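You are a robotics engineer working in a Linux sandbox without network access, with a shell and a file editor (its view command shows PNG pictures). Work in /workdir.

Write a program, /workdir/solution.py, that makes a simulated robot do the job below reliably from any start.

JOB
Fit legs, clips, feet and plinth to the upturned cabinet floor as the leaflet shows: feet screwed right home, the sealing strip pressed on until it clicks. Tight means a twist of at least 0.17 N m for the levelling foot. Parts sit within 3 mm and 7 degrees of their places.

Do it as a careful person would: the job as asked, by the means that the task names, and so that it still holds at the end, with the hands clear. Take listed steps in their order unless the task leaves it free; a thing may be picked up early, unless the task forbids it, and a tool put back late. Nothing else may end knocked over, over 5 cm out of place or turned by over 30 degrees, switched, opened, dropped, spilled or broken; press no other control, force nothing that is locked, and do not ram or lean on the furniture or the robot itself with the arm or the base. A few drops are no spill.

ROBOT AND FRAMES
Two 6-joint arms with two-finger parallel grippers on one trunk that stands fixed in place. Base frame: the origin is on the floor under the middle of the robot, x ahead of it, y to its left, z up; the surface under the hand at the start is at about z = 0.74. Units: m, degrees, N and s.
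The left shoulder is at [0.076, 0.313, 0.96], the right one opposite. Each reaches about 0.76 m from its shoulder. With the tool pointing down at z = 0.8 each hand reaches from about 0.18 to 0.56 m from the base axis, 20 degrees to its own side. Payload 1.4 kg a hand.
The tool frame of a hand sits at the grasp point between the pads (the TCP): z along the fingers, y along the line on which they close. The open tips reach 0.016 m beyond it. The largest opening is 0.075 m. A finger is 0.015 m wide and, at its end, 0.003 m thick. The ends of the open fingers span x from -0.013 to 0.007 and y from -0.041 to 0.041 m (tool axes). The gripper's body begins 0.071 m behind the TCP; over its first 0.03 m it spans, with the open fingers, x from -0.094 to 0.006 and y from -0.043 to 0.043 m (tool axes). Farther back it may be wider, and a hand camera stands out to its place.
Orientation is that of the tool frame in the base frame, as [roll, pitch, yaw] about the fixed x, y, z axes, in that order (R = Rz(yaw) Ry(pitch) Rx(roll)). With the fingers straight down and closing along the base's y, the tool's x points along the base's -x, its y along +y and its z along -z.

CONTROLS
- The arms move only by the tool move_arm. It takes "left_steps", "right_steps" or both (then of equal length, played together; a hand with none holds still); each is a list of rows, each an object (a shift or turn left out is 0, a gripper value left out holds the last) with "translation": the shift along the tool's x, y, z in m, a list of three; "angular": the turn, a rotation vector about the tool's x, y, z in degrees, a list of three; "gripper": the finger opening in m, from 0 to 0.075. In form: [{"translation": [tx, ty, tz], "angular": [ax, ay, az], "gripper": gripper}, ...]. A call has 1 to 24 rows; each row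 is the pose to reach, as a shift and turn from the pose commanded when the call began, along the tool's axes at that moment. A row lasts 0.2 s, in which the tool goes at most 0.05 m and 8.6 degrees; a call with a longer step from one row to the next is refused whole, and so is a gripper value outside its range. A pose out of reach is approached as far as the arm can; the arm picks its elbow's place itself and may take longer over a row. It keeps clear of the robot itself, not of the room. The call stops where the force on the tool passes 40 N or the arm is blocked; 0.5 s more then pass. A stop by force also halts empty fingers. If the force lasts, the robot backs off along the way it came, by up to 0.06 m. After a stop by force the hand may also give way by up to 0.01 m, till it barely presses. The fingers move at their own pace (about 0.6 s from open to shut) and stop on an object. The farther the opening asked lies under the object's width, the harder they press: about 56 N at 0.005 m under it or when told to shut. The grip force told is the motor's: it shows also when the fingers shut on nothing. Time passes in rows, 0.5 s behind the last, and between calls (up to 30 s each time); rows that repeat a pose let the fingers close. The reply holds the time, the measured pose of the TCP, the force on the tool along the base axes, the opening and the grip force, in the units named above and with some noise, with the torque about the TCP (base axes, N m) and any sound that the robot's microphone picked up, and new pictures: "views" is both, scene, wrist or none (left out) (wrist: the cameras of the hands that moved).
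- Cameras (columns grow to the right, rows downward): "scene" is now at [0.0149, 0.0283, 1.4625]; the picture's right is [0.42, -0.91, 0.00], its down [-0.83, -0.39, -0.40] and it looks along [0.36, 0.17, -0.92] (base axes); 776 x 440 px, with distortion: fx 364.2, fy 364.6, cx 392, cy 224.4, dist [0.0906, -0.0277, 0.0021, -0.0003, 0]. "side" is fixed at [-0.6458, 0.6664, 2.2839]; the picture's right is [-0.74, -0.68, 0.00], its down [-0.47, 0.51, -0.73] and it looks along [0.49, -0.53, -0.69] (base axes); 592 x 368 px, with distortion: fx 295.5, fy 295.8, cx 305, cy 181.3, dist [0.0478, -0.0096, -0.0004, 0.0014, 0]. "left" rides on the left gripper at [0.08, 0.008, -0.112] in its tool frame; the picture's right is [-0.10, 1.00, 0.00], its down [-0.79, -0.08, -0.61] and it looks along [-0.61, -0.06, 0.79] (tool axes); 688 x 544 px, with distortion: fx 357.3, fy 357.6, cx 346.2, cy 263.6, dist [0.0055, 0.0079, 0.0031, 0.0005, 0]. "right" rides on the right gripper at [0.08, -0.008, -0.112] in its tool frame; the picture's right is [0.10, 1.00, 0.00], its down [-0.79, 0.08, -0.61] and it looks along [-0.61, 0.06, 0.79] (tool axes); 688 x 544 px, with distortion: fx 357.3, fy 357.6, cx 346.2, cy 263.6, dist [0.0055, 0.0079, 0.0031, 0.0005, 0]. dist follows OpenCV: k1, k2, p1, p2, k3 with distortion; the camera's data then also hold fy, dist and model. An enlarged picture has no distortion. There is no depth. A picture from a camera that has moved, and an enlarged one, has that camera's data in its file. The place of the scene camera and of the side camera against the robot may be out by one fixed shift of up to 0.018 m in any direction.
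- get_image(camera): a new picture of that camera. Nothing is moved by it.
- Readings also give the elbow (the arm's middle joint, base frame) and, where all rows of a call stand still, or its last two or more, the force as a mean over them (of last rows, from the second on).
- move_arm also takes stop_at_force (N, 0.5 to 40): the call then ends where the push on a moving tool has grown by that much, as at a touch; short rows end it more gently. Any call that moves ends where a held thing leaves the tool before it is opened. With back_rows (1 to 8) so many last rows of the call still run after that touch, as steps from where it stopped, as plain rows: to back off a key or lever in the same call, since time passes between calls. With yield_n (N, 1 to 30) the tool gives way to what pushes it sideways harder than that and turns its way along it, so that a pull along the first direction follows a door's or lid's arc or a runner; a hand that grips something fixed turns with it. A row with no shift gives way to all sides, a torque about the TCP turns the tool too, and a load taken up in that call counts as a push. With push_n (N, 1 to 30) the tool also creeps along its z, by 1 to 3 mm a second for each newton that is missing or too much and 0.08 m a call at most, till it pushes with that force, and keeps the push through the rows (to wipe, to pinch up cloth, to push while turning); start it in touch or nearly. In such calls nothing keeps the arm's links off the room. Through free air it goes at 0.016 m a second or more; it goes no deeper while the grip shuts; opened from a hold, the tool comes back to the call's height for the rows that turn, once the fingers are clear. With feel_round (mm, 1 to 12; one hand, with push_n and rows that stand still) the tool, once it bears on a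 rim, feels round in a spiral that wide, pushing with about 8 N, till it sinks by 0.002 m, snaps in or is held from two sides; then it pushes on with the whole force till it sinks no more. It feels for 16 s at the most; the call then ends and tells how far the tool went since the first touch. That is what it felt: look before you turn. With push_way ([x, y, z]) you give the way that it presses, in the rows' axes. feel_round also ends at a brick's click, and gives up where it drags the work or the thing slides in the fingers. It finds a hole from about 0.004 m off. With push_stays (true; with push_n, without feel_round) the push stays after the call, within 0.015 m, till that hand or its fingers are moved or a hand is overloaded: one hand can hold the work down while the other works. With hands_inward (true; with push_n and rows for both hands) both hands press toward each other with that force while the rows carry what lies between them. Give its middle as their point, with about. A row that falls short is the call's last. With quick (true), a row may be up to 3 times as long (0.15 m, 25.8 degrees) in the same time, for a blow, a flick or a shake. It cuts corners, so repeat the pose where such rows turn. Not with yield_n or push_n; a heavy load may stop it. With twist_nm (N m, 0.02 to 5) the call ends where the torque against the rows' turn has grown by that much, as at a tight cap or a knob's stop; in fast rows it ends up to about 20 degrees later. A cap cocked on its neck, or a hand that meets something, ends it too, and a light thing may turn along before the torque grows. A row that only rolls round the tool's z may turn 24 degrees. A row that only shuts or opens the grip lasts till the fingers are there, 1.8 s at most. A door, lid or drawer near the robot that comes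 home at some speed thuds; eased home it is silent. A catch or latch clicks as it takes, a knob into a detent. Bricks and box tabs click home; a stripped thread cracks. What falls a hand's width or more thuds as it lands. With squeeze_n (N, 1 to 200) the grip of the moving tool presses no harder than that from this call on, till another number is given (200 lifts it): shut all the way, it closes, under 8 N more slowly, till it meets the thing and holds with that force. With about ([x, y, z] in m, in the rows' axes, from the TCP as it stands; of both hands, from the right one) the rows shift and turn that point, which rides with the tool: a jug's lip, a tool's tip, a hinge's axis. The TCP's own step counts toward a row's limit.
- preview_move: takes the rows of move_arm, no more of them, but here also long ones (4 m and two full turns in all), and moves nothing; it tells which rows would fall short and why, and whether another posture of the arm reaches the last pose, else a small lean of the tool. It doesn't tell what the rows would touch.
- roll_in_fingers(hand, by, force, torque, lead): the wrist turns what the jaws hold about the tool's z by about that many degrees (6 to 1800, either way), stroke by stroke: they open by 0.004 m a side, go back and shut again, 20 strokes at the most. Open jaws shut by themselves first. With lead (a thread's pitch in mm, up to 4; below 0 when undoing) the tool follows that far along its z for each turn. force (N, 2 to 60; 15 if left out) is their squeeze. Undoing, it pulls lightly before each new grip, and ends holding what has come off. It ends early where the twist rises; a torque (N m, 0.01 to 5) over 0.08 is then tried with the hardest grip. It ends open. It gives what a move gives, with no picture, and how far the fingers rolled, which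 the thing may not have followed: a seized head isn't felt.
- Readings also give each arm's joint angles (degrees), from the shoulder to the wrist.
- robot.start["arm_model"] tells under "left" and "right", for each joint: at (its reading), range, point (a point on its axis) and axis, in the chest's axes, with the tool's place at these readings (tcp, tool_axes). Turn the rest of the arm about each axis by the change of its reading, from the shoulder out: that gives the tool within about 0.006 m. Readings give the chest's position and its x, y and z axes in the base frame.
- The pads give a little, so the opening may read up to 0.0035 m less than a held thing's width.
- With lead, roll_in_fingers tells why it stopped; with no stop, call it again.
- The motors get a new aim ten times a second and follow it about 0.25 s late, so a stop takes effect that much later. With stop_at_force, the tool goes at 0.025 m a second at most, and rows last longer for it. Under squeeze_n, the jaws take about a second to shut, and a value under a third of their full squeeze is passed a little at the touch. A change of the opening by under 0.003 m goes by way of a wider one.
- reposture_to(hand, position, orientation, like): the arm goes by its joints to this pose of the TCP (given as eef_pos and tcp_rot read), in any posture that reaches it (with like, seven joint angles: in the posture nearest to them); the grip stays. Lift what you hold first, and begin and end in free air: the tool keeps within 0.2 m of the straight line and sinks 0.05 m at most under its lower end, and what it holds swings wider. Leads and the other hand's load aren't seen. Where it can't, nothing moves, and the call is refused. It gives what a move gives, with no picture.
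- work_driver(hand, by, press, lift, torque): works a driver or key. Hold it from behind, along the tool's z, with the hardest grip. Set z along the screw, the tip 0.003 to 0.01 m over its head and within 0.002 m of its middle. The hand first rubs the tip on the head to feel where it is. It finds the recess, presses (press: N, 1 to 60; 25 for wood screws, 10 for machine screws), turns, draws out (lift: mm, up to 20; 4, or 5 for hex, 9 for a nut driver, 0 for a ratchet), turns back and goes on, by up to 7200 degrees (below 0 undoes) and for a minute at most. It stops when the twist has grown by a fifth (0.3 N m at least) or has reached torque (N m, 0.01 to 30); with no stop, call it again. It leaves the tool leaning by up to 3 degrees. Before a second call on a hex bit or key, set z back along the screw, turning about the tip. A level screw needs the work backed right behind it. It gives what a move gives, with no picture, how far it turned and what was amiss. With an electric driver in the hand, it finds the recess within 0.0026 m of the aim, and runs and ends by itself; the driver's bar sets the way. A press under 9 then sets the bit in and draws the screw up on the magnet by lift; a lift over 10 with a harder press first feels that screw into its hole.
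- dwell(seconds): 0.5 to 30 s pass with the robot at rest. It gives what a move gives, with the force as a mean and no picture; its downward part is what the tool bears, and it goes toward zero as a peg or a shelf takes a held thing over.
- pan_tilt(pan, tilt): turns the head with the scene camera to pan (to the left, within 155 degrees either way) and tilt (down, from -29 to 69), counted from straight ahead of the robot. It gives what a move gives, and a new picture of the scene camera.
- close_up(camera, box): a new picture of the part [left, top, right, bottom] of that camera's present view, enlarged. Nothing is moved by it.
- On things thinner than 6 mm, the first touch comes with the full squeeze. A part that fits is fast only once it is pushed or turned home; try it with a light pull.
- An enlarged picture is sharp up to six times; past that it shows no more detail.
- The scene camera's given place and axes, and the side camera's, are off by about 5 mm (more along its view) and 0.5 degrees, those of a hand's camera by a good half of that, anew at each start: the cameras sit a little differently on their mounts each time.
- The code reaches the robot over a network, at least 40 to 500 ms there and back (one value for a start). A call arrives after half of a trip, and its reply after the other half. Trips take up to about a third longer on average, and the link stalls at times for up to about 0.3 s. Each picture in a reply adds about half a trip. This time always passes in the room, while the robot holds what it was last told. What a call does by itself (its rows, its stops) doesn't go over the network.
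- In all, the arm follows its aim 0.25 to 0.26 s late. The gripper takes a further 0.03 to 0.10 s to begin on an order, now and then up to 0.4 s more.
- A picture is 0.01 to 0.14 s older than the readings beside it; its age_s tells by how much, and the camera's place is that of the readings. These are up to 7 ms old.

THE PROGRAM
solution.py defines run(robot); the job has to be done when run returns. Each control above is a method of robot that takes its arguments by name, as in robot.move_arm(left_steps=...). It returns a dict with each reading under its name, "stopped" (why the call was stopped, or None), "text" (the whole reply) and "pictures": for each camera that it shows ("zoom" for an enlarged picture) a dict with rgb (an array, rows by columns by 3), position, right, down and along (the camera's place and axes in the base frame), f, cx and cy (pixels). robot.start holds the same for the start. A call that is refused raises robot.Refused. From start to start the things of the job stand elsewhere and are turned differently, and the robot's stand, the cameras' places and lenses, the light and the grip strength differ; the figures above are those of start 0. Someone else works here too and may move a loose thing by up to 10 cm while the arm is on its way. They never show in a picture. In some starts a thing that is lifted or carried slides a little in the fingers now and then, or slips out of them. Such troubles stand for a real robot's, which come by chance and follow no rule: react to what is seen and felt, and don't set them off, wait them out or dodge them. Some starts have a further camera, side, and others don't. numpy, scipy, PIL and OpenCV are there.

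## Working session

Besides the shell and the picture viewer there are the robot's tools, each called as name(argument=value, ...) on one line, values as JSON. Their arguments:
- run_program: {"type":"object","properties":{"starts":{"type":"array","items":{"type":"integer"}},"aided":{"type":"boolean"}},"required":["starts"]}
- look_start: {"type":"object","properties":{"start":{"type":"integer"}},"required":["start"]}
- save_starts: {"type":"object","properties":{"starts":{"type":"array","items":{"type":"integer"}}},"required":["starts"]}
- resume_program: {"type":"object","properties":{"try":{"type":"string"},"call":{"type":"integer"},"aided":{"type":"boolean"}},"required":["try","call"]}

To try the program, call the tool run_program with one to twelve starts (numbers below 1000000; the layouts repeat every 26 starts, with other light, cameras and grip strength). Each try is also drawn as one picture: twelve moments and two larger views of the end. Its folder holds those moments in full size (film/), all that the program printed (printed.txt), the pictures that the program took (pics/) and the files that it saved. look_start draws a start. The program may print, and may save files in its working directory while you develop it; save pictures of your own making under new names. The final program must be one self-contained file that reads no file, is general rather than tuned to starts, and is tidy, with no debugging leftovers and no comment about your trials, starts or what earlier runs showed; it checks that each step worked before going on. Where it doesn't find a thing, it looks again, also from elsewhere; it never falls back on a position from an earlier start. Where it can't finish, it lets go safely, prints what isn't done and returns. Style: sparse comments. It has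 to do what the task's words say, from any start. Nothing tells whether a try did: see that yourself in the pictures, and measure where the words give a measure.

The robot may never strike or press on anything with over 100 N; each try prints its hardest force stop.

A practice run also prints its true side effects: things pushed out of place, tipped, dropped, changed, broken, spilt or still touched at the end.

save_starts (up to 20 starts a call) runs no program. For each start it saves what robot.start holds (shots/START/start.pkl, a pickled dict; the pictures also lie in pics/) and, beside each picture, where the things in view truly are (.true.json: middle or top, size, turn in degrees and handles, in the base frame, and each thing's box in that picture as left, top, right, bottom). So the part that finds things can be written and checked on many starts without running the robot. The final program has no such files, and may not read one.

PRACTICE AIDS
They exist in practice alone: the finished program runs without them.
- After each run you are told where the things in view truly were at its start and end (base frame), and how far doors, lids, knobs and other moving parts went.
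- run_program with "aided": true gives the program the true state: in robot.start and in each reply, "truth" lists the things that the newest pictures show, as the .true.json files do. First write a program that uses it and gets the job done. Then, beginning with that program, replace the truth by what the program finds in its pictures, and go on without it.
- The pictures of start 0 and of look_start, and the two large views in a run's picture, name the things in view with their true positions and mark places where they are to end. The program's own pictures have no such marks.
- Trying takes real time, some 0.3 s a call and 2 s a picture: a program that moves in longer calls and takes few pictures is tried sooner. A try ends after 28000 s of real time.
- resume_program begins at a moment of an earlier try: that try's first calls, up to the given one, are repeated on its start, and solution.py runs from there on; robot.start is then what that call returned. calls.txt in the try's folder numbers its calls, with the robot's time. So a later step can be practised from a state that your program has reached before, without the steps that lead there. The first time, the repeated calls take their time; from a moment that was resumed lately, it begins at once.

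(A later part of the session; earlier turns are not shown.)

```bash
cd /workdir && cat src/arm.py
```

```text
# ---------------------------------------------------------------- the arms

SIDE = {'left': -1.0, 'right': 1.0}
LOW = np.radians([-140, -88, 14, -88, -88, -118])
HIGH = np.radians([140, 118, 175, 88, 88, 118])
UPPER, FORE, BEND, WRIST = 0.264, 0.25224, math.radians(13.76), 0.074
TOOL = np.array([0.0439, 0.0, 0.166])
LINKS = [[((-55, 55), (-55, 55), (-70, 310))], [((-48, 48), (-48, 48), (-45, 285))],
         [((-45, 45), (-45, 45), (-35, 110)), ((-100, -45), (-35, 35), (39, 109))]]
OPEN, GRID = 0.075, np.array(list(itertools.product((-1, 0, 1), repeat=2)))
SLACK = np.radians([0.04, 0.15, 0.12, 0.45, 0.35, 0.55])
STIFFNESS, TRIM = np.array([350, 350, 450, 33, 33, 33]), np.repeat([0.02, 0.05], 3)

# What an arm's readings may be out by: the lean and place of its base, each joint's zero, its give
# under weight and its play, the camera's seat, and a remainder that changes as the arm moves.
LEAN, PLACE, ZERO, GIVE, PLAY, SEAT, REST = (slice(*s) for s in (
    (0, 2), (2, 5), (5, 11), (11, 17), (17, 23), (23, 29), (29, 35)))
ERRORS, DOUBT = np.zeros(35), np.zeros(35)
ERRORS[GIVE], ERRORS[PLAY] = np.radians([0, 0.03, 0.05, 0.5, 0.4, 0.1]), math.radians(-0.06)
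DOUBT[LEAN], DOUBT[PLACE], DOUBT[ZERO] = math.radians(0.8), 0.012, np.radians([1.2, 1, 1, 2.2, 2, 2])
DOUBT[GIVE], DOUBT[PLAY] = np.radians([0.01, 0.04, 0.08, 0.35, 0.3, 0.2]), math.radians(0.05)
DOUBT[SEAT], DOUBT[REST] = np.diag(spreads(0.3, (1.6, 1.6, 3.2))) ** 0.5, np.diag(spreads(0.12, 0.5)) ** 0.5


def root(hand):
    return np.array([0.06, -0.3 * SIDE[hand], 0.96])


def chain(hand, g):
    """The tool's pose, and the axis and a point of each joint, for one or many sets of joint angles."""
    turn, lift, elbow, wrist, yaw, roll = np.moveaxis(np.asarray(g)[..., None], -2, 0)
    out = np.concatenate([np.cos(turn), np.sin(turn), 0 * turn], -1)
    across = np.concatenate([-np.sin(turn), np.cos(turn), 0 * turn], -1)
    links = [np.sin(t) * out + np.cos(t) * UP for t in (lift, lift + elbow - BEND, lift + elbow + wrist)]
    points = [root(hand) + 0 * out]
    for link in (0.02 * out, UPPER * links[0], FORE * links[1], WRIST * links[2], 0 * out):
        points.append(points[-1] + link)
    x = np.cross(across, links[2])
    y, z = np.cos(yaw) * across + np.sin(yaw) * links[2], np.cos(yaw) * links[2] - np.sin(yaw) * across
    T = np.zeros(out.shape[:-1] + (4, 4))
    T[..., :3, :3] = np.stack([np.cos(roll) * x + np.sin(roll) * y, np.cos(roll) * y - np.sin(roll) * x, z], -1)
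    T[..., :3, 3], T[..., 3, 3] = points[5] + T[..., :3, :3] @ TOOL, 1
    return T, np.stack([UP + 0 * out, across, across, across, x, z], -2), np.stack(points, -2)


def inverse(hand, T):
    """Joint angles for one or many tool poses, and how many degrees they keep from their limits."""
    R = T[..., :3, :3]
    w = T[..., :3, 3] - R @ TOOL - root(hand)
    turn = np.arctan2(w[..., 1], w[..., 0])
    c, s = np.cos(turn)[..., None], np.sin(turn)[..., None]
    out, across = R[..., 0, :] * c + R[..., 1, :] * s, R[..., 1, :] * c - R[..., 0, :] * s
    pitch = np.arctan2(out[..., 2], R[..., 2, 2]) % (2 * math.pi)
    pitch = np.where(pitch > 5.3, pitch - 2 * math.pi, pitch)
    r, h = np.hypot(w[..., 0], w[..., 1]) - 0.02 - WRIST * np.sin(pitch), w[..., 2] - WRIST * np.cos(pitch)
    cosine = (r * r + h * h - UPPER ** 2 - FORE ** 2) / (2 * UPPER * FORE)
    bend = np.arccos(np.clip(cosine, -1, 1))
    lift = np.arctan2(r, h) - np.arctan2(FORE * np.sin(bend), UPPER + FORE * np.cos(bend))
    g = np.stack([turn, lift, bend + BEND, pitch - lift - bend - BEND,
                  -np.arcsin(np.clip(across[..., 2], -1, 1)), np.arctan2(across[..., 0], across[..., 1])], -1)
    room = np.degrees(np.minimum(g - LOW, HIGH - g))
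    room[..., 2] = np.minimum(room[..., 2], 200 * (1 - cosine) - 4)
    room[..., 0] = np.minimum(room[..., 0], 500 * (np.hypot(w[..., 0], w[..., 1]) - 0.09))
    return g, room.min(-1)


def jacobian(axes, points, p):
    """Turn and shift at point p for each joint, in the base's axes."""
    return np.concatenate([axes, np.cross(axes, p - points)], 1).T


def weight_torques(hand, g):
    T, axes, points = chain(hand, g)
    masses = [(1.3, points[1:3].mean(0)), (1.0, points[2:4].mean(0)), (0.5, points[3:5].mean(0)),
              (0.9, points[5] + T[:3, :3] @ [0.005, 0, 0.05])]
    return sum(-9.8 * mass * jacobian(axes, points, p)[5] * (np.arange(6) <= i + 1 + (i == 3))
               for i, (mass, p) in enumerate(masses))


def read_pose(reply, hand):
    turn = Rotation.from_euler('xyz', reply[hand + '_tcp_rot'], degrees=True)
    return pose(turn.as_matrix(), reply[hand + '_eef_pos'])


class Trouble(Exception):
    """A step did not go as it should."""


class Stopped(Trouble):
    """The robot ended a move early."""


class Arm:
    """One arm. Poses are true ones: its pictures teach it what its readings are out by."""

    def __init__(self, robot, hand):
        self.robot, self.hand = robot, hand
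        self.errors, self.spread = ERRORS.copy(), np.diag(DOUBT ** 2)
        self.mount = inv(read_pose(robot.start, hand)) @ camera_pose(robot.start['pictures'][hand])
        self.camera = Frame(np.eye(4))
        self.tool = Frame(inv(self.mount), self.camera, HAND)
        self.lens = View(robot.start['pictures'][hand], self.camera)
        self.fingers = [Frame(np.eye(4), self.tool, finger_shape(side)) for side in (-1, 1)]
        self.links = [Frame(np.eye(4), None, block_shape(ROBOT, *blocks)) for blocks in LINKS]
        self.bodies = [self.tool] + self.fingers + self.links
        self.load, self.grasp, self.mishaps, self.exit, self.snapped, self.partner = None, None, 0, [], False, None
        self.way, self.lead, self.trim, self.adrift = np.zeros(6), np.zeros(6), np.zeros(6), True
        self.g = self.goal = self.sent = self.seen_at = inverse(hand, read_pose(robot.start, hand))[0]
        self.read(robot.start)

    def read(self, reply):
        g = inverse(self.hand, read_pose(reply, self.hand))[0]
        lag, moved = self.sent - g, g - self.g
        self.way = np.where(abs(moved) > 0.003, np.sign(np.where(abs(lag) > 0.002, lag, moved)), self.way)
        self.g, self.reply, self.picture = g, reply, reply.get('pictures', {}).get(self.hand)
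        self.width, self.grip_force = reply[self.hand + '_width'], reply[self.hand + '_grasp_force']
        self.force, self.moment = (np.array(reply[self.hand + key]) for key in ('_ft_force', '_moment'))
        self.snapped |= any('snap' in line for line in reply['text'].lower().splitlines() if 'heard' in line)
        self.place_hand()

    def place_hand(self):
        mount = twisted(self.mount, self.errors[SEAT])
        self.camera.local, self.tool.local = self.truly(self.g, self.way) @ mount, inv(mount)
        for side, finger in zip((-1, 1), self.fingers):
            finger.local = at(0, side * self.width / 2 / MM)
        _, axes, points = chain(self.hand, self.g + self.errors[ZERO])
        for link, a, b in zip(self.links, points[1:], points[2:]):
            link.local = self.base @ pose(np.stack([np.cross(axes[1], unit(b - a)), axes[1], unit(b - a)], 1), a)

    @property
    def pose(self):
        return self.tool.pose

    @property
    def base(self):
        return pose(rot([*self.errors[LEAN], 0]), root(self.hand) + self.errors[PLACE]) @ pose(None, -root(self.hand))

    def is_near(self, T):
        distance, turn = gap(self.pose, T)
        return distance < 0.022 and turn < 20

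    def excess(self, g, way):
        return self.errors[ZERO] + self.errors[GIVE] * weight_torques(self.hand, g) + self.errors[PLAY] * way

    def truly(self, g, way=0):
        return twisted(self.base @ chain(self.hand, g + self.excess(g, way))[0], self.errors[REST])

    def roughly(self, T):
        """Joint readings for many true poses, and their room, leaving out the small errors."""
        g, room = inverse(self.hand, inv(self.base) @ T)
        g = g - self.errors[ZERO]
        return g, np.minimum(room, np.degrees(np.minimum(g - LOW, HIGH - g).min(-1)))

    def bones(self, T):
        """Points along the arm from the elbow to the wrist, with the tool at T."""
        points = apply(self.base, chain(self.hand, g := self.solve(T))[2])
        return np.vstack([np.linspace(points[2], points[3], 6), points[4], (points[4] + 2 * self.wrist(g)[:4].mean(0)) / 3])

    def wrist(self, g):
        """Four corners of the motor that stands out from the wrist, then the wrist's underside, at these joint readings."""
        _, axes, points = chain(self.hand, g + self.errors[ZERO])
        out, across = axes[..., 4:5, :], axes[..., 3:4, :]
        corners = across * [[1], [1], [-1], [-1]] + np.cross(out, across) * [[1], [-1], [1], [-1]]
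        under = 0.028 * (across * GRID[:, :1] + np.cross(UP, across) * GRID[:, 1:]) - 0.042 * UP
        return apply(self.base, np.concatenate([points[..., 4:5, :] - 0.1 * out + 0.034 * corners,
                                                points[..., 3:4, :] + under, points[..., 4:5, :] + under], -2))

    def solve(self, T, way=0):
        true = inverse(self.hand, inv(self.base) @ T @ inv(twisted(np.eye(4), self.errors[REST])))[0]
        return true - self.excess(true - self.errors[ZERO], way)

    def sensitivity(self):
        """How the camera's pose, in its own axes, goes with the errors."""
        C = inv(self.base) @ self.camera.pose
        _, axes, points = chain(self.hand, self.g + self.excess(self.g, self.way))
        own = np.kron(np.eye(2), C[:3, :3].T)
        joints = own @ jacobian(axes, points, C[:3, 3])
        T = inv(self.base) @ self.pose
        return np.hstack([own @ jacobian(np.eye(3)[:2], root(self.hand), C[:3, 3]), own[:, 3:], joints,
                          joints * weight_torques(self.hand, self.g), joints * self.way, np.eye(6),
                          own @ jacobian(T[:3, :3].T, T[:3, 3], C[:3, 3]), own[:, 3:] @ T[:3, :3]])

    def expect_camera(self):
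        kept = math.exp(-0.03 - np.linalg.norm(self.g - self.seen_at) / 0.5)
        self.errors[REST] *= kept
        self.spread[REST] *= kept
        self.spread[:, REST] *= kept
        self.spread[REST, REST] += np.diag((1 - kept ** 2) * DOUBT[REST] ** 2)
        self.seen_at = self.g
        self.place_hand()
        J = self.sensitivity()
        self.camera.expect(J @ self.spread @ J.T)
        self.gain = self.spread @ J.T @ self.camera.weight

    def learn(self):
        """Takes the camera's fitted pose into the errors."""
        fitted, gain, before = self.camera.local, self.gain, self.camera.weight
        news = np.linalg.inv(self.camera.spread) - before
        news = news @ np.linalg.inv(np.eye(6) + spreads(0.06, 0.2) @ news)
        self.spread = self.spread - gain @ (np.linalg.inv(before) - np.linalg.inv(before + news)) @ gain.T
        self.spread = (self.spread + self.spread.T) / 2
        for _ in range(3):
            self.place_hand()
            self.errors = self.errors + gain @ twist(self.camera.local, fitted)
        self.place_hand()

    def send(self, aims, grip=None, pace=1.0, **options):
        """Moves through the joint aims, at a share of the full pace."""
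        rows, last = [], self.sent
        for aim in np.clip(aims, LOW - 0.015, HIGH + 0.015):
            count = 1
            while True:
                steps = last + np.arange(count + 1)[:, None] / count * (aim - last)
                poses = chain(self.hand, steps)[0]
                load = max(max(d / 0.047, a / 8.2) for d, a in map(gap, poses, poses[1:]))
                load = max(load, abs(steps[1] - last).max() / 0.19) / pace
                if load <= 1:
                    break
                count = max(count + 1, int(count * load))
            rows += zip(steps[1:], poses[1:])
            last = aim
        while rows:
            start, steps, way = chain(self.hand, self.sent)[0], [], [self.sent]
            for g, T in rows[:24]:
                step = twist(start, T)
                if np.linalg.norm(step[:3]) > 2.6:
                    break
                steps.append({'translation': step[3:].tolist(), 'angular': np.degrees(step[:3]).tolist()})
                if grip is not None:
                    steps[-1]['gripper'] = float(np.clip(grip, 0, OPEN))
                way.append(g)
            rows, self.sent = rows[len(steps):], way[-1]
            asked = {key: value for key, value in options.items() if key != 'views' or not rows}
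            self.read(self.robot.move_arm(**{self.hand + '_steps': steps}, **asked))
            short, (distance, turn) = 'out of reach' in self.reply['text'], gap(*chain(self.hand, [self.g, self.sent])[0])
            self.adrift |= short
            if self.reply['stopped'] or distance > (0.012 if short else 0.035) or short and turn > 8:
                reached = np.linalg.norm(way - self.g, axis=1).argmin()
                self.exit = self.exit or [self.truly(way[max(reached - 1, 0)])]
                self.partner.read(self.reply)
                for arm in (self, self.partner):
                    arm.sent, arm.goal, arm.trim, arm.adrift = arm.g, arm.g, np.zeros(6), True
                raise Stopped(f"the {self.hand} arm stopped: {self.reply['stopped'] or 'out of reach'}")
            if self.load is not None and self.width < 0.006:
                raise Trouble(f'the {NAME[self.load.shape]} slipped out of the hand')

    def anchor(self):
        """Makes the robot's commanded pose a known one again. Needs free air."""
        T = chain(self.hand, self.g)[0]
        angles = Rotation.from_matrix(T[:3, :3]).as_euler('xyz', degrees=True)
        try:
            reply = self.robot.reposture_to(hand=self.hand, position=T[:3, 3].tolist(), orientation=angles.tolist(),
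                                            like=self.reply[self.hand + '_joint angles'])
        except self.robot.Refused:
            return
        self.sent = self.goal = self.g
        self.trim, self.adrift = np.zeros(6), False
        self.read(reply)

    def aims(self, goals):
        """Joint aims for these joint goals, led by what the joints' friction holds back."""
        aims, turned = [], self.goal
        for g in goals:
            moving = abs(g - turned) > 0.0026
            self.lead = np.where(moving, np.sign(g - turned), self.lead)
            turned = np.where(moving | (self.lead * (g - turned) > 0), g, turned)
            aims.append(g + self.lead * (SLACK - self.errors[PLAY]) + self.trim)
        self.goal = turned
        return aims

    def follow(self, poses, grip=None, rest=1, **options):
        aims = self.aims([self.solve(T) for T in poses])
        self.send(aims + aims[-1:] * rest, grip, **options)

    def line(self, T, step=0.012, **options):
        start = self.truly(self.goal)
        distance, turn = gap(start, T)
        count = int(max(distance / step, turn / (step * 250))) + 1
        self.follow([blend(start, T, (i + 1) / count) for i in range(count)], **options)

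    def correct(self, T, point, share=0.75):
        """Trims the wrist by its sag under a long part, and the big joints by the miss of a point. Returns the miss."""
        spot, lag = apply(self.pose, point), (self.goal - self.g)[3:]
        miss, sag = apply(T, point) - spot, (lag - lag.clip(-0.008, 0.008)) * (self.load is not None and self.load.shape.radius > 0.1)
        J, wrist = np.hsplit(jacobian(*chain(self.hand, self.g)[1:], spot)[3:], 2)
        step = np.linalg.solve(J.T @ J + 0.001 * np.eye(3), J.T @ (miss - wrist @ sag))
        self.trim = np.clip(self.trim + share * np.append(step, sag), -TRIM, TRIM)
        return miss

    def steer(self, poses, point=(0, 0, 0)):
        """Creeps through poses in free air, so that the joints keep their way while it trims. Returns the last miss."""
        for T in poses:
            self.line(T, 0.006)
            miss = self.correct(T, point)
        return miss

    def press(self, T, force, point=(0, 0, 0), **options):
        """Holds the pose while a point of the tool pushes with this force on what stops it."""
        aim = self.aims([self.solve(T)])[0]
        give = jacobian(*chain(self.hand, aim)[1:], apply(T, point))[3:].T @ force / STIFFNESS
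        self.send([aim + give * share for share in (0.3, 0.6, 0.85, 1, 1)], **options)

    def grip(self, width, **options):
        self.send([self.sent] * 2, width, **options)

    def settle(self, T, point=(0, 0, 0), within=0.0006):
        """Works a point of the tool to its place in free air."""
        for _ in range(4):
            miss = apply(T, point) - apply(self.pose, point)
            if np.linalg.norm(miss * [1, 1, 0.5]) < within:
                break
            self.correct(T, point)
            self.follow([T])

    def hold(self, part, grasp):
        part.parent, part.local, self.load, self.grasp = self.tool, inv(grasp), part, grasp
        part.expect(spreads((1.5, 4, 1.5), (2.5, 1, 2.5), part.local) + spreads((0.01, 0.01, 10 * (part.shape is LEG) + 0.01), 0.01))

    def withdraw(self, **options):
        """Leaves the place where it worked by the way noted for that."""
        while self.exit:
            self.line(self.exit.pop(), 0.008, **({} if self.exit else options))
        if self.adrift:
            self.anchor()
```

```bash
cd /workdir && cat src/job.py | head -420
```

```text
# ---------------------------------------------------------------- choosing what to do

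STANDS = {LEG: [I3, I3] + [ry(94) @ rz(turn) for turn in range(0, 360, 90)], CLIP: [I3, ry(180)], FOOT: [I3], PLINTH: [I3],
          STRIP: [I3, rx(90), rx(-90)]}
EASY, SCOOP_OPEN = 18, 0.06
MEETINGS = np.array([(0.36, -0.05, 1.0), (0.36, 0.08, 1.0), (0.43, 0.0, 1.02), (0.4, 0.05, 0.95)])


def on_brackets(part):
    return part.shape is PLINTH and part.pose[2, 1] < -0.8


def aloft(shape, count=2500):
    """Poses of a part, turned at random, in the free air before the robot."""
    poses = np.tile(np.eye(4), (count, 1, 1))
    poses[:, :3, :3] = Rotation.random(count, random_state=DICE).as_matrix()
    poses[:, :3, 3] = DICE.choice(MEETINGS, count) - poses[:, :3, :3] @ shape.middle
    return poses


class Planner:
    """Weighs the ways to take a part up and bring it to a slot: straight, by setting it down, or from hand to hand."""

    def __init__(self, world):
        self.world, self.shunned = world, []

    def costs(self, arm, poses, widths, terrain, rise=0.05, openings=None):
        """The costs of any array of tool poses; those like a pose that gave trouble are dearer."""
        flat = poses.reshape(-1, 4, 4)
        widths = np.broadcast_to(widths, poses.shape[:-2]).ravel()
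        costs = pose_costs(arm, flat, widths, widths + PLAY_ROOM if openings is None else np.ravel(openings), terrain, rise)
        costs += 8 * np.maximum((root(arm.hand)[1] - flat[:, 1, 3]) * -SIDE[arm.hand], 0)
        tries = sum(np.exp(-(((flat - T)[:, :3] / [0.5, 0.5, 0.5, 0.04]) ** 2).sum((1, 2)))
                    for other, T in self.shunned if other is arm)
        return (costs + 4 * tries * (1 + tries)).reshape(poses.shape[:-2])

    def fitting(self, arm, slot, poses, widths, terrain):
        askew = (poses[..., 0, 3] / 0.03) ** 2 * (slot.shape is PLINTH)
        return askew + self.costs(arm, slot.pose @ poses, widths, terrain, max(slot.way_in[0, 2], 50) * MM)

    def finishes(self, shape, slots, terrain):
        """For each arm and usual grasp, the cost of fitting a part that is held so."""
        grasps, finishes = usual_grasps(shape), {}
        for arm in self.world.arms.values():
            costs = [self.fitting(arm, slot, grasps.poses, grasps.widths, terrain)[alike(shape)] for slot in slots]
            finishes[arm] = grasps.costs + (np.min(costs, (0, 1)) if slots else np.inf)
        return finishes

    def rests(self, shape, stands, terrain, finishes):
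        """Poses in which a part, so turned, can be set down on a free, flat spot, and what it costs to go on from there."""
        count, grasps, middle = 150000 if shape.radius > 0.1 else 3000, usual_grasps(shape), self.world.floor.pose[1, 3]
        poses = np.tile(np.eye(4), (count, 1, 1))
        poses[:, :3, :3] = Rotation.from_rotvec(DICE.uniform(0, 360, (count, 1)) * UP, True).as_matrix() @ DICE.choice(stands, count)
        poses[:, :2, 3] = DICE.uniform((0.2, middle - 0.45), (0.62, middle + 0.45), (count, 2))
        for points in (surface(shape, 0.1), surface(shape)):
            spots = carried(poses, points)
            top = terrain.height(spots, 6).max(1)
            poses[:, 2, 3] += top - spots[..., 2].min(1)
            on_table = (spots[..., :2] > self.world.extent[0] + 0.03).all((1, 2))
            poses = poses[on_table & (top - terrain.height(spots).min(1) < MM) & (top < TABLE_Z + 0.02)]
        poses = poses[fewest(DICE.random(len(poses)) / np.exp(-abs(poses[:, 1, 3] - middle) / 0.15), 250)]
        onward = np.full(len(poses), 60.0)
        for arm, finish in finishes.items():
            some = fewest(finish + DICE.random(len(finish)) * 3, 70)
            again = self.costs(arm, poses[:, None] @ grasps.poses[some], grasps.widths[some], terrain)
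            onward = np.minimum(onward, (again + finish[some]).min(1, initial=np.inf))
        for part in self.world.loose():
            onward += 5 * np.exp(-(np.linalg.norm(poses[:, :3, 3] - part.middle, axis=-1) / 0.07) ** 2)
        return poses, onward + 4

    def meeting(self, shape, giver, grasp, width, terrain, finishes):
        """The cost of handing a part over, its pose for that, and the grasp of the hand that takes it."""
        taker, grasps = giver.partner, usual_grasps(shape)
        finish = np.minimum(finishes[taker], finishes[giver] + 20)
        hand = Solids([Frame(grasp, None, HAND)] + [Frame(grasp @ at(0, side * (width + more) / 2 / MM), None, finger.shape)
                                                   for side, finger in zip((-1, 1), giver.fingers) for more in (0, 0.02)])
        some = fewest(finish, 500)
        points = carried(grasps.poses[some], hand_points(grasps.widths[some], grasps.widths[some] + 0.02))
        clear = np.min([hand.distance((points - back * grasps.poses[some, None, :3, 2]).reshape(-1, 3), 0.04)
                        .reshape(points.shape[:2]).min(1) for back in (0, 0.03)], 0)
        costs = np.where(clear > 0.004, finish[some] + 0.05 / np.maximum(clear, MM), np.inf)
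        best = fewest(costs + DICE.random(len(costs)), 50)
        some, costs, poses = some[best], costs[best], aloft(shape)

        def strain(arm, tools):
            room = np.minimum(arm.roughly(tools)[1], arm.roughly(tools @ at(z=-60))[1])
            return np.where(room > 6, 25 / np.maximum(room, 6), np.inf)

        given = strain(giver, poses @ grasp)
        poses, given = poses[fewest(given, 600)], given[fewest(given, 600)]
        costs = given[:, None] + strain(taker, poses[:, None] @ grasps.poses[some]) + costs
        for i, j in zip(*np.unravel_index(fewest(costs.ravel(), 400), costs.shape)):
            tools = poses[i] @ np.array([grasp, grasps.poses[some[j]], grasps.poses[some[j]] @ at(z=-55)])
            given, *taking = carried(tools, hand_points(OPEN, OPEN))
            held, (ours, *theirs) = apply(poses[i], surface(shape)), map(Arm.bones, (giver, taker, taker), tools)
            apart = min(cdist(ours, np.vstack(theirs)).min() - 0.06, cdist(ours, np.vstack([held, *taking])).min(),
                        cdist(np.vstack(theirs), np.vstack([held, given])).min())
            if apart > 0.08 and terrain.room(np.vstack([held, given, *taking]), 0.024) > 0:
                return costs[i, j] + 6, poses[i], grasps[some[j]]
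        return np.inf, None, None

    def facing(self, poses):
        """How squarely the head sees the brackets of a plinth in these poses, from -1 to 1."""
        return (unit(self.world.head.pose[:3, 3] - poses[..., :3, 3]) * poses[..., :3, 1]).sum(-1)

    def showing(self, arm):
        """A tool pose in which the head sees the brackets of the plinth in the hand."""
        poses, terrain = aloft(PLINTH, 8000), self.world.terrain()
        poses = poses[self.facing(poses) > 0.6]
        poses = poses[terrain.room(carried(poses, surface(PLINTH)), 0.024) > 0]
        tools = poses @ inv(arm.load.local)
        costs = self.costs(arm, tools, arm.width, terrain, 0) + np.linalg.norm(arm.roughly(tools)[0] - arm.g, axis=1)
        return tools[fewest(costs - 8 * self.facing(poses), 1)[0]]

    def lifts(self, part, terrain):
        """The shifts that get a part free, the last one first; a long one has to come out from under the robot's shelf."""
        spots = apply(part.pose, surface(part.shape))
        buried, under = (terrain.height(spots, 2) - spots[:, 2]).max(), self.world.slab.pose[0, 3] + 0.17 - spots[:, 0].min()
        rise = np.clip(buried + 0.015, 0.045, 0.1)
        if under < 0.008 or part.shape.radius < 0.1:
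            return [rise * UP]
        return [np.array([under, 0, rise]), np.clip(buried + 0.008, 0.02, rise) * UP]

    def taking(self, arm, part, grasps, terrain, near=None):
        """What it costs to get the fingers round a part; for the arm that is near, turning the hand counts too."""
        tools = part.pose @ grasps.starts
        costs = self.costs(arm, tools, grasps.widths, terrain, openings=grasps.openings)
        costs += np.where(arm.roughly(pose(None, self.lifts(part, terrain)[0]) @ part.pose @ grasps.poses)[1] > 1, 0, np.inf)
        if arm is near:
            costs += np.linalg.norm(tools[:, :3, :3] - arm.pose[:3, :3], axis=(1, 2)).clip(0, 0.7) * 6 - 4
        return costs

    def odd_takes(self, part, terrain, near):
        """For each arm the best odd grasps, with the cost of taking them. More are drawn while they are few."""
        takes = {arm: usual_grasps(part.shape)[:0] for arm in self.world.arms.values()}
        for seed in range(12):
            odd = odd_grasps(part, terrain, seed)
            for arm in takes:
                some = odd.dearer(self.taking(arm, part, odd, terrain, near)).best(1500)
                play = some.play(part.shape)
                takes[arm] += some[play > 0].dearer(3 * (0.003 / play[play > 0]) ** 2)
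            if sum(len(some.costs) for some in takes.values()) > 400:
                break
        return [(arm, some.best(200)) for arm, some in takes.items()]

    def pick(self, part, slots, near=None, straight=False):
        """The cost, the arm and the grasp of the best way to take a part up."""
        shape, terrain, options = part.shape, self.world.terrain(part), [(np.inf, None, None)]
        finishes, usual, takes = self.finishes(shape, slots, terrain), usual_grasps(shape), []

        def consider(arm, grasps, onward):
            options.extend(((grasps.costs + onward)[i], arm, grasps[i]) for i in fewest(grasps.costs + onward, 1))

        for arm in finishes:
            takes.append((arm, usual.dearer(self.taking(arm, part, usual, terrain, near))))
            consider(*takes[-1], finishes[arm] - usual.costs)
        if min(option[0] for option in options) > EASY and not straight:
            rests, onward = self.rests(shape, STANDS[shape], terrain, finishes)
            for arm, grasps in self.odd_takes(part, terrain, near):
                takes.append((arm, grasps))
                for slot in slots:
                    poses = np.array(SAME[shape][::1 + 2 * (shape is FOOT)])[:, None] @ grasps.poses
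                    consider(arm, grasps, self.fitting(arm, slot, poses, grasps.widths, terrain).min(0))
            for arm, grasps in takes:
                grasps = grasps.best(40, 2)
                puts = self.costs(arm, rests[:, None] @ grasps.poses, grasps.widths, terrain) + onward[:, None]
                consider(arm, grasps, puts.min(0, initial=np.inf))
                grasps = grasps[:12:2]
                consider(arm, grasps, [self.meeting(shape, arm, *way, terrain, finishes)[0] for way in zip(grasps.poses, grasps.widths)])
        return min(options, key=lambda option: option[0])

    def scoop(self, part):
        """For a plinth that lies on its brackets: the arm, its way to get one fingertip under an edge, and the grasp."""
        terrain, points, options = self.world.terrain(part), hand_points(SCOOP_OPEN, SCOOP_OPEN), [(np.inf, None, None, None)]
        for arm, edge, x, dip, flip in itertools.product(self.world.arms.values(), (0, 100), range(-60, 61, 5),
                                                         range(27, 43, 3), (0, 180)):
            way, corner = unit((50 - edge) * part.pose[:3, 2] * [1, 1, 0]), apply(part.pose, np.array([x, 0, edge]) * MM)
            R, low = np.stack([np.cross(UP, way), UP, way], 1) @ rx(dip), terrain.height(corner + 0.012 * way) + 0.0046
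            under = np.clip(corner[2] - low, 0.005, 0.01) / math.tan(math.radians(dip))
            T = pose(R, [*(corner + under * way)[:2], low]) @ pose(None, [0, SCOOP_OPEN / 2, 0] - TIP) @ pose(rz(flip))
            before = shifted(T, -0.005 * way)
            path = np.array([shifted(before @ at(z=-30), 0.04 * UP), before @ at(z=-30), before, shifted(T, 0.002 * way - MM * UP)])
            g, room = arm.roughly(np.array([*path, shifted(T, 0.07 * UP)]))
            if room.min() <= 3 or terrain.room(arm.wrist(g), 0.012).min() < 0:
                continue
            if (free := terrain.room(carried(np.array([*path[1:3], T]), points), NEED).min()) >= 0:
                inside = under / math.cos(math.radians(dip)) / MM - TIP[2] / MM
                grasps = [at(x, -8, abs(edge - 20)) @ pose(ry(1.8 * edge) @ rz(turn)) @ at(z=inside - 20) for turn in (0, 180)]
                grasp = min(grasps, key=lambda grasp: gap(part.pose @ grasp, T)[1])
                options.append((dip / 4 + (x / 35) ** 2 + 12 / room.min() + 0.008 / (free + MM), arm, path, grasp))
        return min(options, key=lambda option: option[0])[1:]

    def nudge(self, part):
        """The arm that can push a lying plinth away from the board, its pose beside the edge, and the push."""
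        world, terrain, along = self.world, self.world.terrain(part), part.pose[:3, 0]
        near, far = sorted(apply(part.pose, np.array([(0, -8, 0), (0, -8, 100)]) * MM),
                           key=lambda edge: abs(edge[1] - world.floor.pose[1, 3]))
        way = unit((far - near) * [1, 1, 0])
        space = world.extent[1, 1] - far[1] if way[1] > 0 else far[1] - world.extent[0, 1]
        if abs(along[1]) > 0.05:
            # Pushed off its middle, a plinth that lies askew swings round until it lies along the table's edge.
            near, space = near - 0.05 * np.sign(along[1] * way[1]) * along, 0.6 * (space + 0.15 * abs(along[1]))
        push = (0.014 + min(space + 0.012, 0.04)) * way
        tools = np.array([pose(rz(heading(way) + turn) @ rx(lean) @ ry(180 - tilt), near - 0.014 * way) @ pose(None, -TIP)
                          for turn, lean, tilt in itertools.product((-90, 90), range(-40, 41, 10), range(-45, 46, 15))])
        costs = {arm: self.costs(arm, np.array([tools, pose(None, push) @ tools]), 0.0, terrain).sum(0)
                 for arm in world.arms.values()}
        arm = min(costs, key=lambda arm: costs[arm].min())
        if space < 0 or not np.isfinite(costs[arm].min()):
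            raise Trouble('no finger fits under the plinth')
        return arm, tools[costs[arm].argmin()], push

    def stroke(self, foot):
        """The arm that can turn a foot farthest in one stroke, its grasp at the start, and the stroke's angle."""
        terrain, options = self.world.terrain(foot), []
        for arm, tilt in itertools.product(self.world.arms.values(), range(-60, 61, 10)):
            grasps = np.array([at(z=24) @ pose(rz(-turn) @ ry(180 - tilt)) @ at(z=-3) for turn in range(0, 360, 6)])
            tools = pose(None, foot.pose[:3, 3]) @ grasps
            good = np.tile((self.costs(arm, tools, 0.055, terrain, 0.04) < 11) & (arm.roughly(tools)[1] > 7), 2)
            for first, grasp in enumerate(grasps):
                span = 6 * (np.append(good[first:first + 40], False).argmin() - 1)
                options.append((span * (1 - abs(tilt) / 200), arm, grasp, span))
        _, arm, grasp, span = max(options, key=lambda option: option[0])
        if span < 30:
            raise Trouble('no hand can turn the foot')
        return arm, grasp, span


# ---------------------------------------------------------------- the job

FAULTS, PATIENCE = (Trouble, ArithmeticError, LookupError, ValueError, cv2.error), 25
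THREAD, PITCH, FREE_TURN, TIGHT = 9.0, 3.0, 1000, 0.45
STAGES = {LEG: (20.5, 8, -3), CLIP: (77, 64, 50, 38, 27, 13, -3), FOOT: (9.5, -3), PLINTH: (31.5, 19, 8), STRIP: (12.5, -0.5)}
PECKS = np.array([(0, 0, 0), (0, 1, 0), (0, -1, 0), (1, 0, 1), (-1, 0, -1), (0, 0.4, -1), (0, -0.4, 1)])
PECK_SIZE = {LEG: (3, 3, 3), CLIP: (2, 2, 4), FOOT: (3, 3, 0), PLINTH: (2, 1.3, 0.6), STRIP: (0, 1.2, 0.5)}


class Slot:
    """A part's place on the floor. It is lowered there through the stages (mm); a foot or strip is then made fast."""

    def __init__(self, world, shape, seat):
        self.world, self.shape, self.seat, self.stages = world, shape, seat, STAGES[shape]
        # The plinth's brackets have to come in under the feet.
        self.step, aside = (2, -12) if shape is PLINTH else (3, 0)
        top = self.stages[0] + 3 * self.step
        self.way_in = np.array([(0, 2 * aside, self.stages[0] + 18), (0, aside, top + 1), (0, 0, top)])
        self.aim, self.leeway = 0.0, 2 if shape in (PLINTH, STRIP) else 3
        self.fill(None)

    def fill(self, part):
        self.part, self.done = part, part is not None and self.shape not in (FOOT, STRIP)
        self.turned, self.free_turn = 0.0, 0
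        if part is not None:
            part.put(self.pose, self.world.floor)

    @property
    def pose(self):
        return self.world.floor.pose @ self.seat @ at(z=THREAD * (self.shape is FOOT))

    def offset(self, part):
        return (apply(inv(self.pose), part.middle) - part.shape.middle) / MM

    def holds(self, part, leeway=3):
        offset, (low, high) = self.offset(part), {FOOT: (-THREAD - 3, 8), STRIP: (-4, 7)}.get(self.shape, (-3, 3))
        return (np.linalg.norm(offset[:2]) < leeway and low < offset[2] < high
                and turn_between(self.shape, part.pose, self.pose) < 7 + 3 * (self.shape is FOOT))


class Job:
    def __init__(self, robot):
        self.world = World(robot)
        self.planner = Planner(self.world)
        self.slots, self.attempt, self.brackets_unseen = [], None, False
        for shape, seats in ((LEG, [at(x, y, LEG_SEAT) for x, y in SOCKETS]),
                             (CLIP, [at(x, y, LEG_SEAT + CLIP_SEAT) for x, y in SOCKETS[:2]]),
                             (FOOT, [at(x, y, LEG_SEAT + FOOT_SEAT) for x, y in SOCKETS]),
                             (PLINTH, [PLINTH_SEAT]), (STRIP, [PLINTH_SEAT @ STRIP_SEAT])):
            self.slots += [Slot(self.world, shape, seat) for seat in seats]

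    @property
    def clicked(self):
        return any(arm.snapped for arm in self.world.arms.values())

    def is_fast(self, part):
        return part is not None and part.shape is STRIP and self.clicked

    @property
    def to_do(self):
        return [slot for slot in self.slots if not slot.done]

    def take_stock(self):
        self.world.survey()
        for slot in self.slots:
            if slot.part not in self.world.parts and not (slot.shape is STRIP and slot.done):
                slot.fill(next((part for part in self.world.loose(slot.shape) if slot.holds(part) and slot.shape is not STRIP), None))

    def advance(self):
        """Does the next step in the leaflet's order."""
        shape = self.to_do[0].shape
        slots = [slot for slot in self.to_do if slot.shape is shape]
        started = [slot for slot in slots if slot.part is not None]
        if self.world.laden:
            self.deliver(self.world.laden, slots)
        elif started:
            (self.screw if shape is FOOT else self.click)(started[0])
        elif self.world.loose(shape):
            for arm in self.world.arms.values():
                arm.mishaps = 0
            self.fetch(self.world.loose(shape), slots)
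        else:
            raise Trouble(f'no {NAME[shape]} is to be seen')

    def fetch(self, parts, slots):
        """Takes up the handiest of these parts, or else a part that is in its way."""
        world, planner, shape = self.world, self.planner, parts[0].shape
        for straight in (True, False):
            (cost, arm, _), part = min(((planner.pick(part, slots, straight=straight), part) for part in parts),
                                       key=lambda plan: plan[0][0])
            if cost <= EASY or on_brackets(part):
                break
        if not np.isfinite(cost):
            arm = min(world.arms.values(), key=lambda arm: np.linalg.norm(part.middle - root(arm.hand)))
        LOG('FETCH', NAME[shape], part.middle, arm.hand, 'cost %.1f' % cost, TRUTH(part))  #D
        studies, near = world.visit(arm, part), None
        self.brackets_unseen |= shape is PLINTH and part.pose[2, 1:3].max() < 0.9
        if on_brackets(part):
            return self.scoop(part, studies)

        def above():
            return shifted(part.pose @ grasp.starts, 0.05 * way_out(part.pose @ grasp.starts))

        for _ in range(6):
            cost, arm, grasp = planner.pick(part, slots, near)
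            if not np.isfinite(cost):
                neighbours = world.neighbours(part, 0.08)
                if not slots or not neighbours:
                    raise Trouble(f'no way to take up the {NAME[shape]}')
                return self.fetch([neighbours[DICE.integers(len(neighbours))]], [])
            self.attempt, ease = (arm, part.pose @ grasp.starts), planner.taking(arm, part, grasp, world.terrain(part))
            LOG('plan', arm.hand, 'cost %.1f' % cost, 'grasp', grasp.poses[:3, 3] * 1e3, 'w %.0f/%.0f' % (grasp.widths * 1e3, grasp.openings * 1e3), 'tilt in part %.0f world %.0f' % (angle(grasp.poses[:3, 2], -UP), angle(above()[:3, 2], -UP)), 'take %.1f' % ease)  #D
            if near is not arm or not arm.is_near(above()):
                world.park(arm.partner)
                roomy = world.terrain().room(apply(above(), hand_points(OPEN, OPEN)), NEED) >= 0
                arm.grip(OPEN if roomy else grasp.openings)
                world.travel(arm, above(), views='wrist')
                world.examine(arm, part, studies)
            if arm.is_near(above()) and planner.taking(arm, part, grasp, world.terrain(part)) < ease + 4:
                return self.take(arm, part, grasp)
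            near = arm
        raise Trouble(f'the {NAME[shape]} does not hold still')

    def take(self, arm, part, grasp):
        T = part.pose @ grasp.starts
        above, *steps = (shifted(T, rise * MM * way_out(T)) for rise in (50, 33, 28, 23))
        arm.line(above, grip=grasp.openings, rest=0)
        arm.exit = [above]
        arm.steer(steps, TIP)
        free = arm.force
        arm.line(T, 0.006)
        if np.linalg.norm(arm.force - free) < 4:
            arm.settle(T, TIP, within=0.0015)
        LOG('at', tw(T, arm.pose), arm.force)  #D
        if np.linalg.norm(arm.pose[:3, 3] - T[:3, 3]) > 0.006:
            raise Trouble(f'the fingers did not get round the {NAME[part.shape]}')
        self.shut(arm, part, grasp)
        arm.exit = [shifted(arm.pose, lift) for lift in self.planner.lifts(part, self.world.terrain())]
        for slot in self.slots:
            if slot.shape is part.shape is PLINTH and gap(part.pose, slot.pose)[0] < 0.04:
                arm.exit = [pose(part.pose[:3, :3], apply(slot.pose, spot * MM)) @ grasp.poses for spot in slot.way_in]
        if self.is_fast(part):
            arm.exit = [shifted(arm.pose, 0.006 * UP)]
        arm.withdraw(views='wrist')
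        self.world.check_load(arm)
        if self.is_fast(part):
            self.leave(arm, self.slots[-1])

    def shut(self, arm, part, grasp):
        arm.grip(0.0)
        LOG('shut %.1f of %.1f' % (arm.width * 1e3, grasp.widths * 1e3), arm.grip_force, arm.force)  #D
        if arm.width < 0.006 and part.parent is None:
            self.world.parts.remove(part)
            self.world.empty.append(part.middle)
        low, high = (0.018, grasp.openings - MM) if part.shape is LEG else (grasp.widths - 0.005, grasp.widths + 0.004)
        if not low < arm.width < high:
            raise Trouble(f'the fingers did not shut on the {NAME[part.shape]} as they should')
        arm.hold(part, grasp.poses)

    def scoop(self, part, studies):
        world, near = self.world, None
        for _ in range(5):
            arm, path, grasp = self.planner.scoop(part)
            if arm is None:
                return self.nudge(part, studies)
            if arm is near and arm.is_near(path[0]):
                break
            world.park(arm.partner)
            world.travel(arm, path[0], SCOOP_OPEN, views='wrist')
            world.examine(arm, part, studies)
            near = arm
        else:
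            raise Trouble('the plinth does not hold still')
        above, start, before, T = path
        arm.exit = [above, start]
        arm.line(start, rest=0)
        arm.steer([blend(start, before, share) for share in (0.1, 0.25, 0.4, 0.55)], TIP)
        arm.line(before, 0.003, rest=0)
        arm.line(T, 0.003)
        LOG('under', tw(T, arm.pose), arm.force)  #D
        arm.grip(0.0)
        LOG('shut %.1f' % (arm.width * 1e3), arm.grip_force, arm.force)  #D
        if not 0.012 < arm.width < 0.032:
            raise Trouble('the fingers did not shut on the plinth as they should')
        arm.hold(part, grasp)
        arm.exit = [shifted(T, 0.075 * UP)]
        arm.withdraw(views='wrist')
        world.check_load(arm)

    def nudge(self, part, studies):
```

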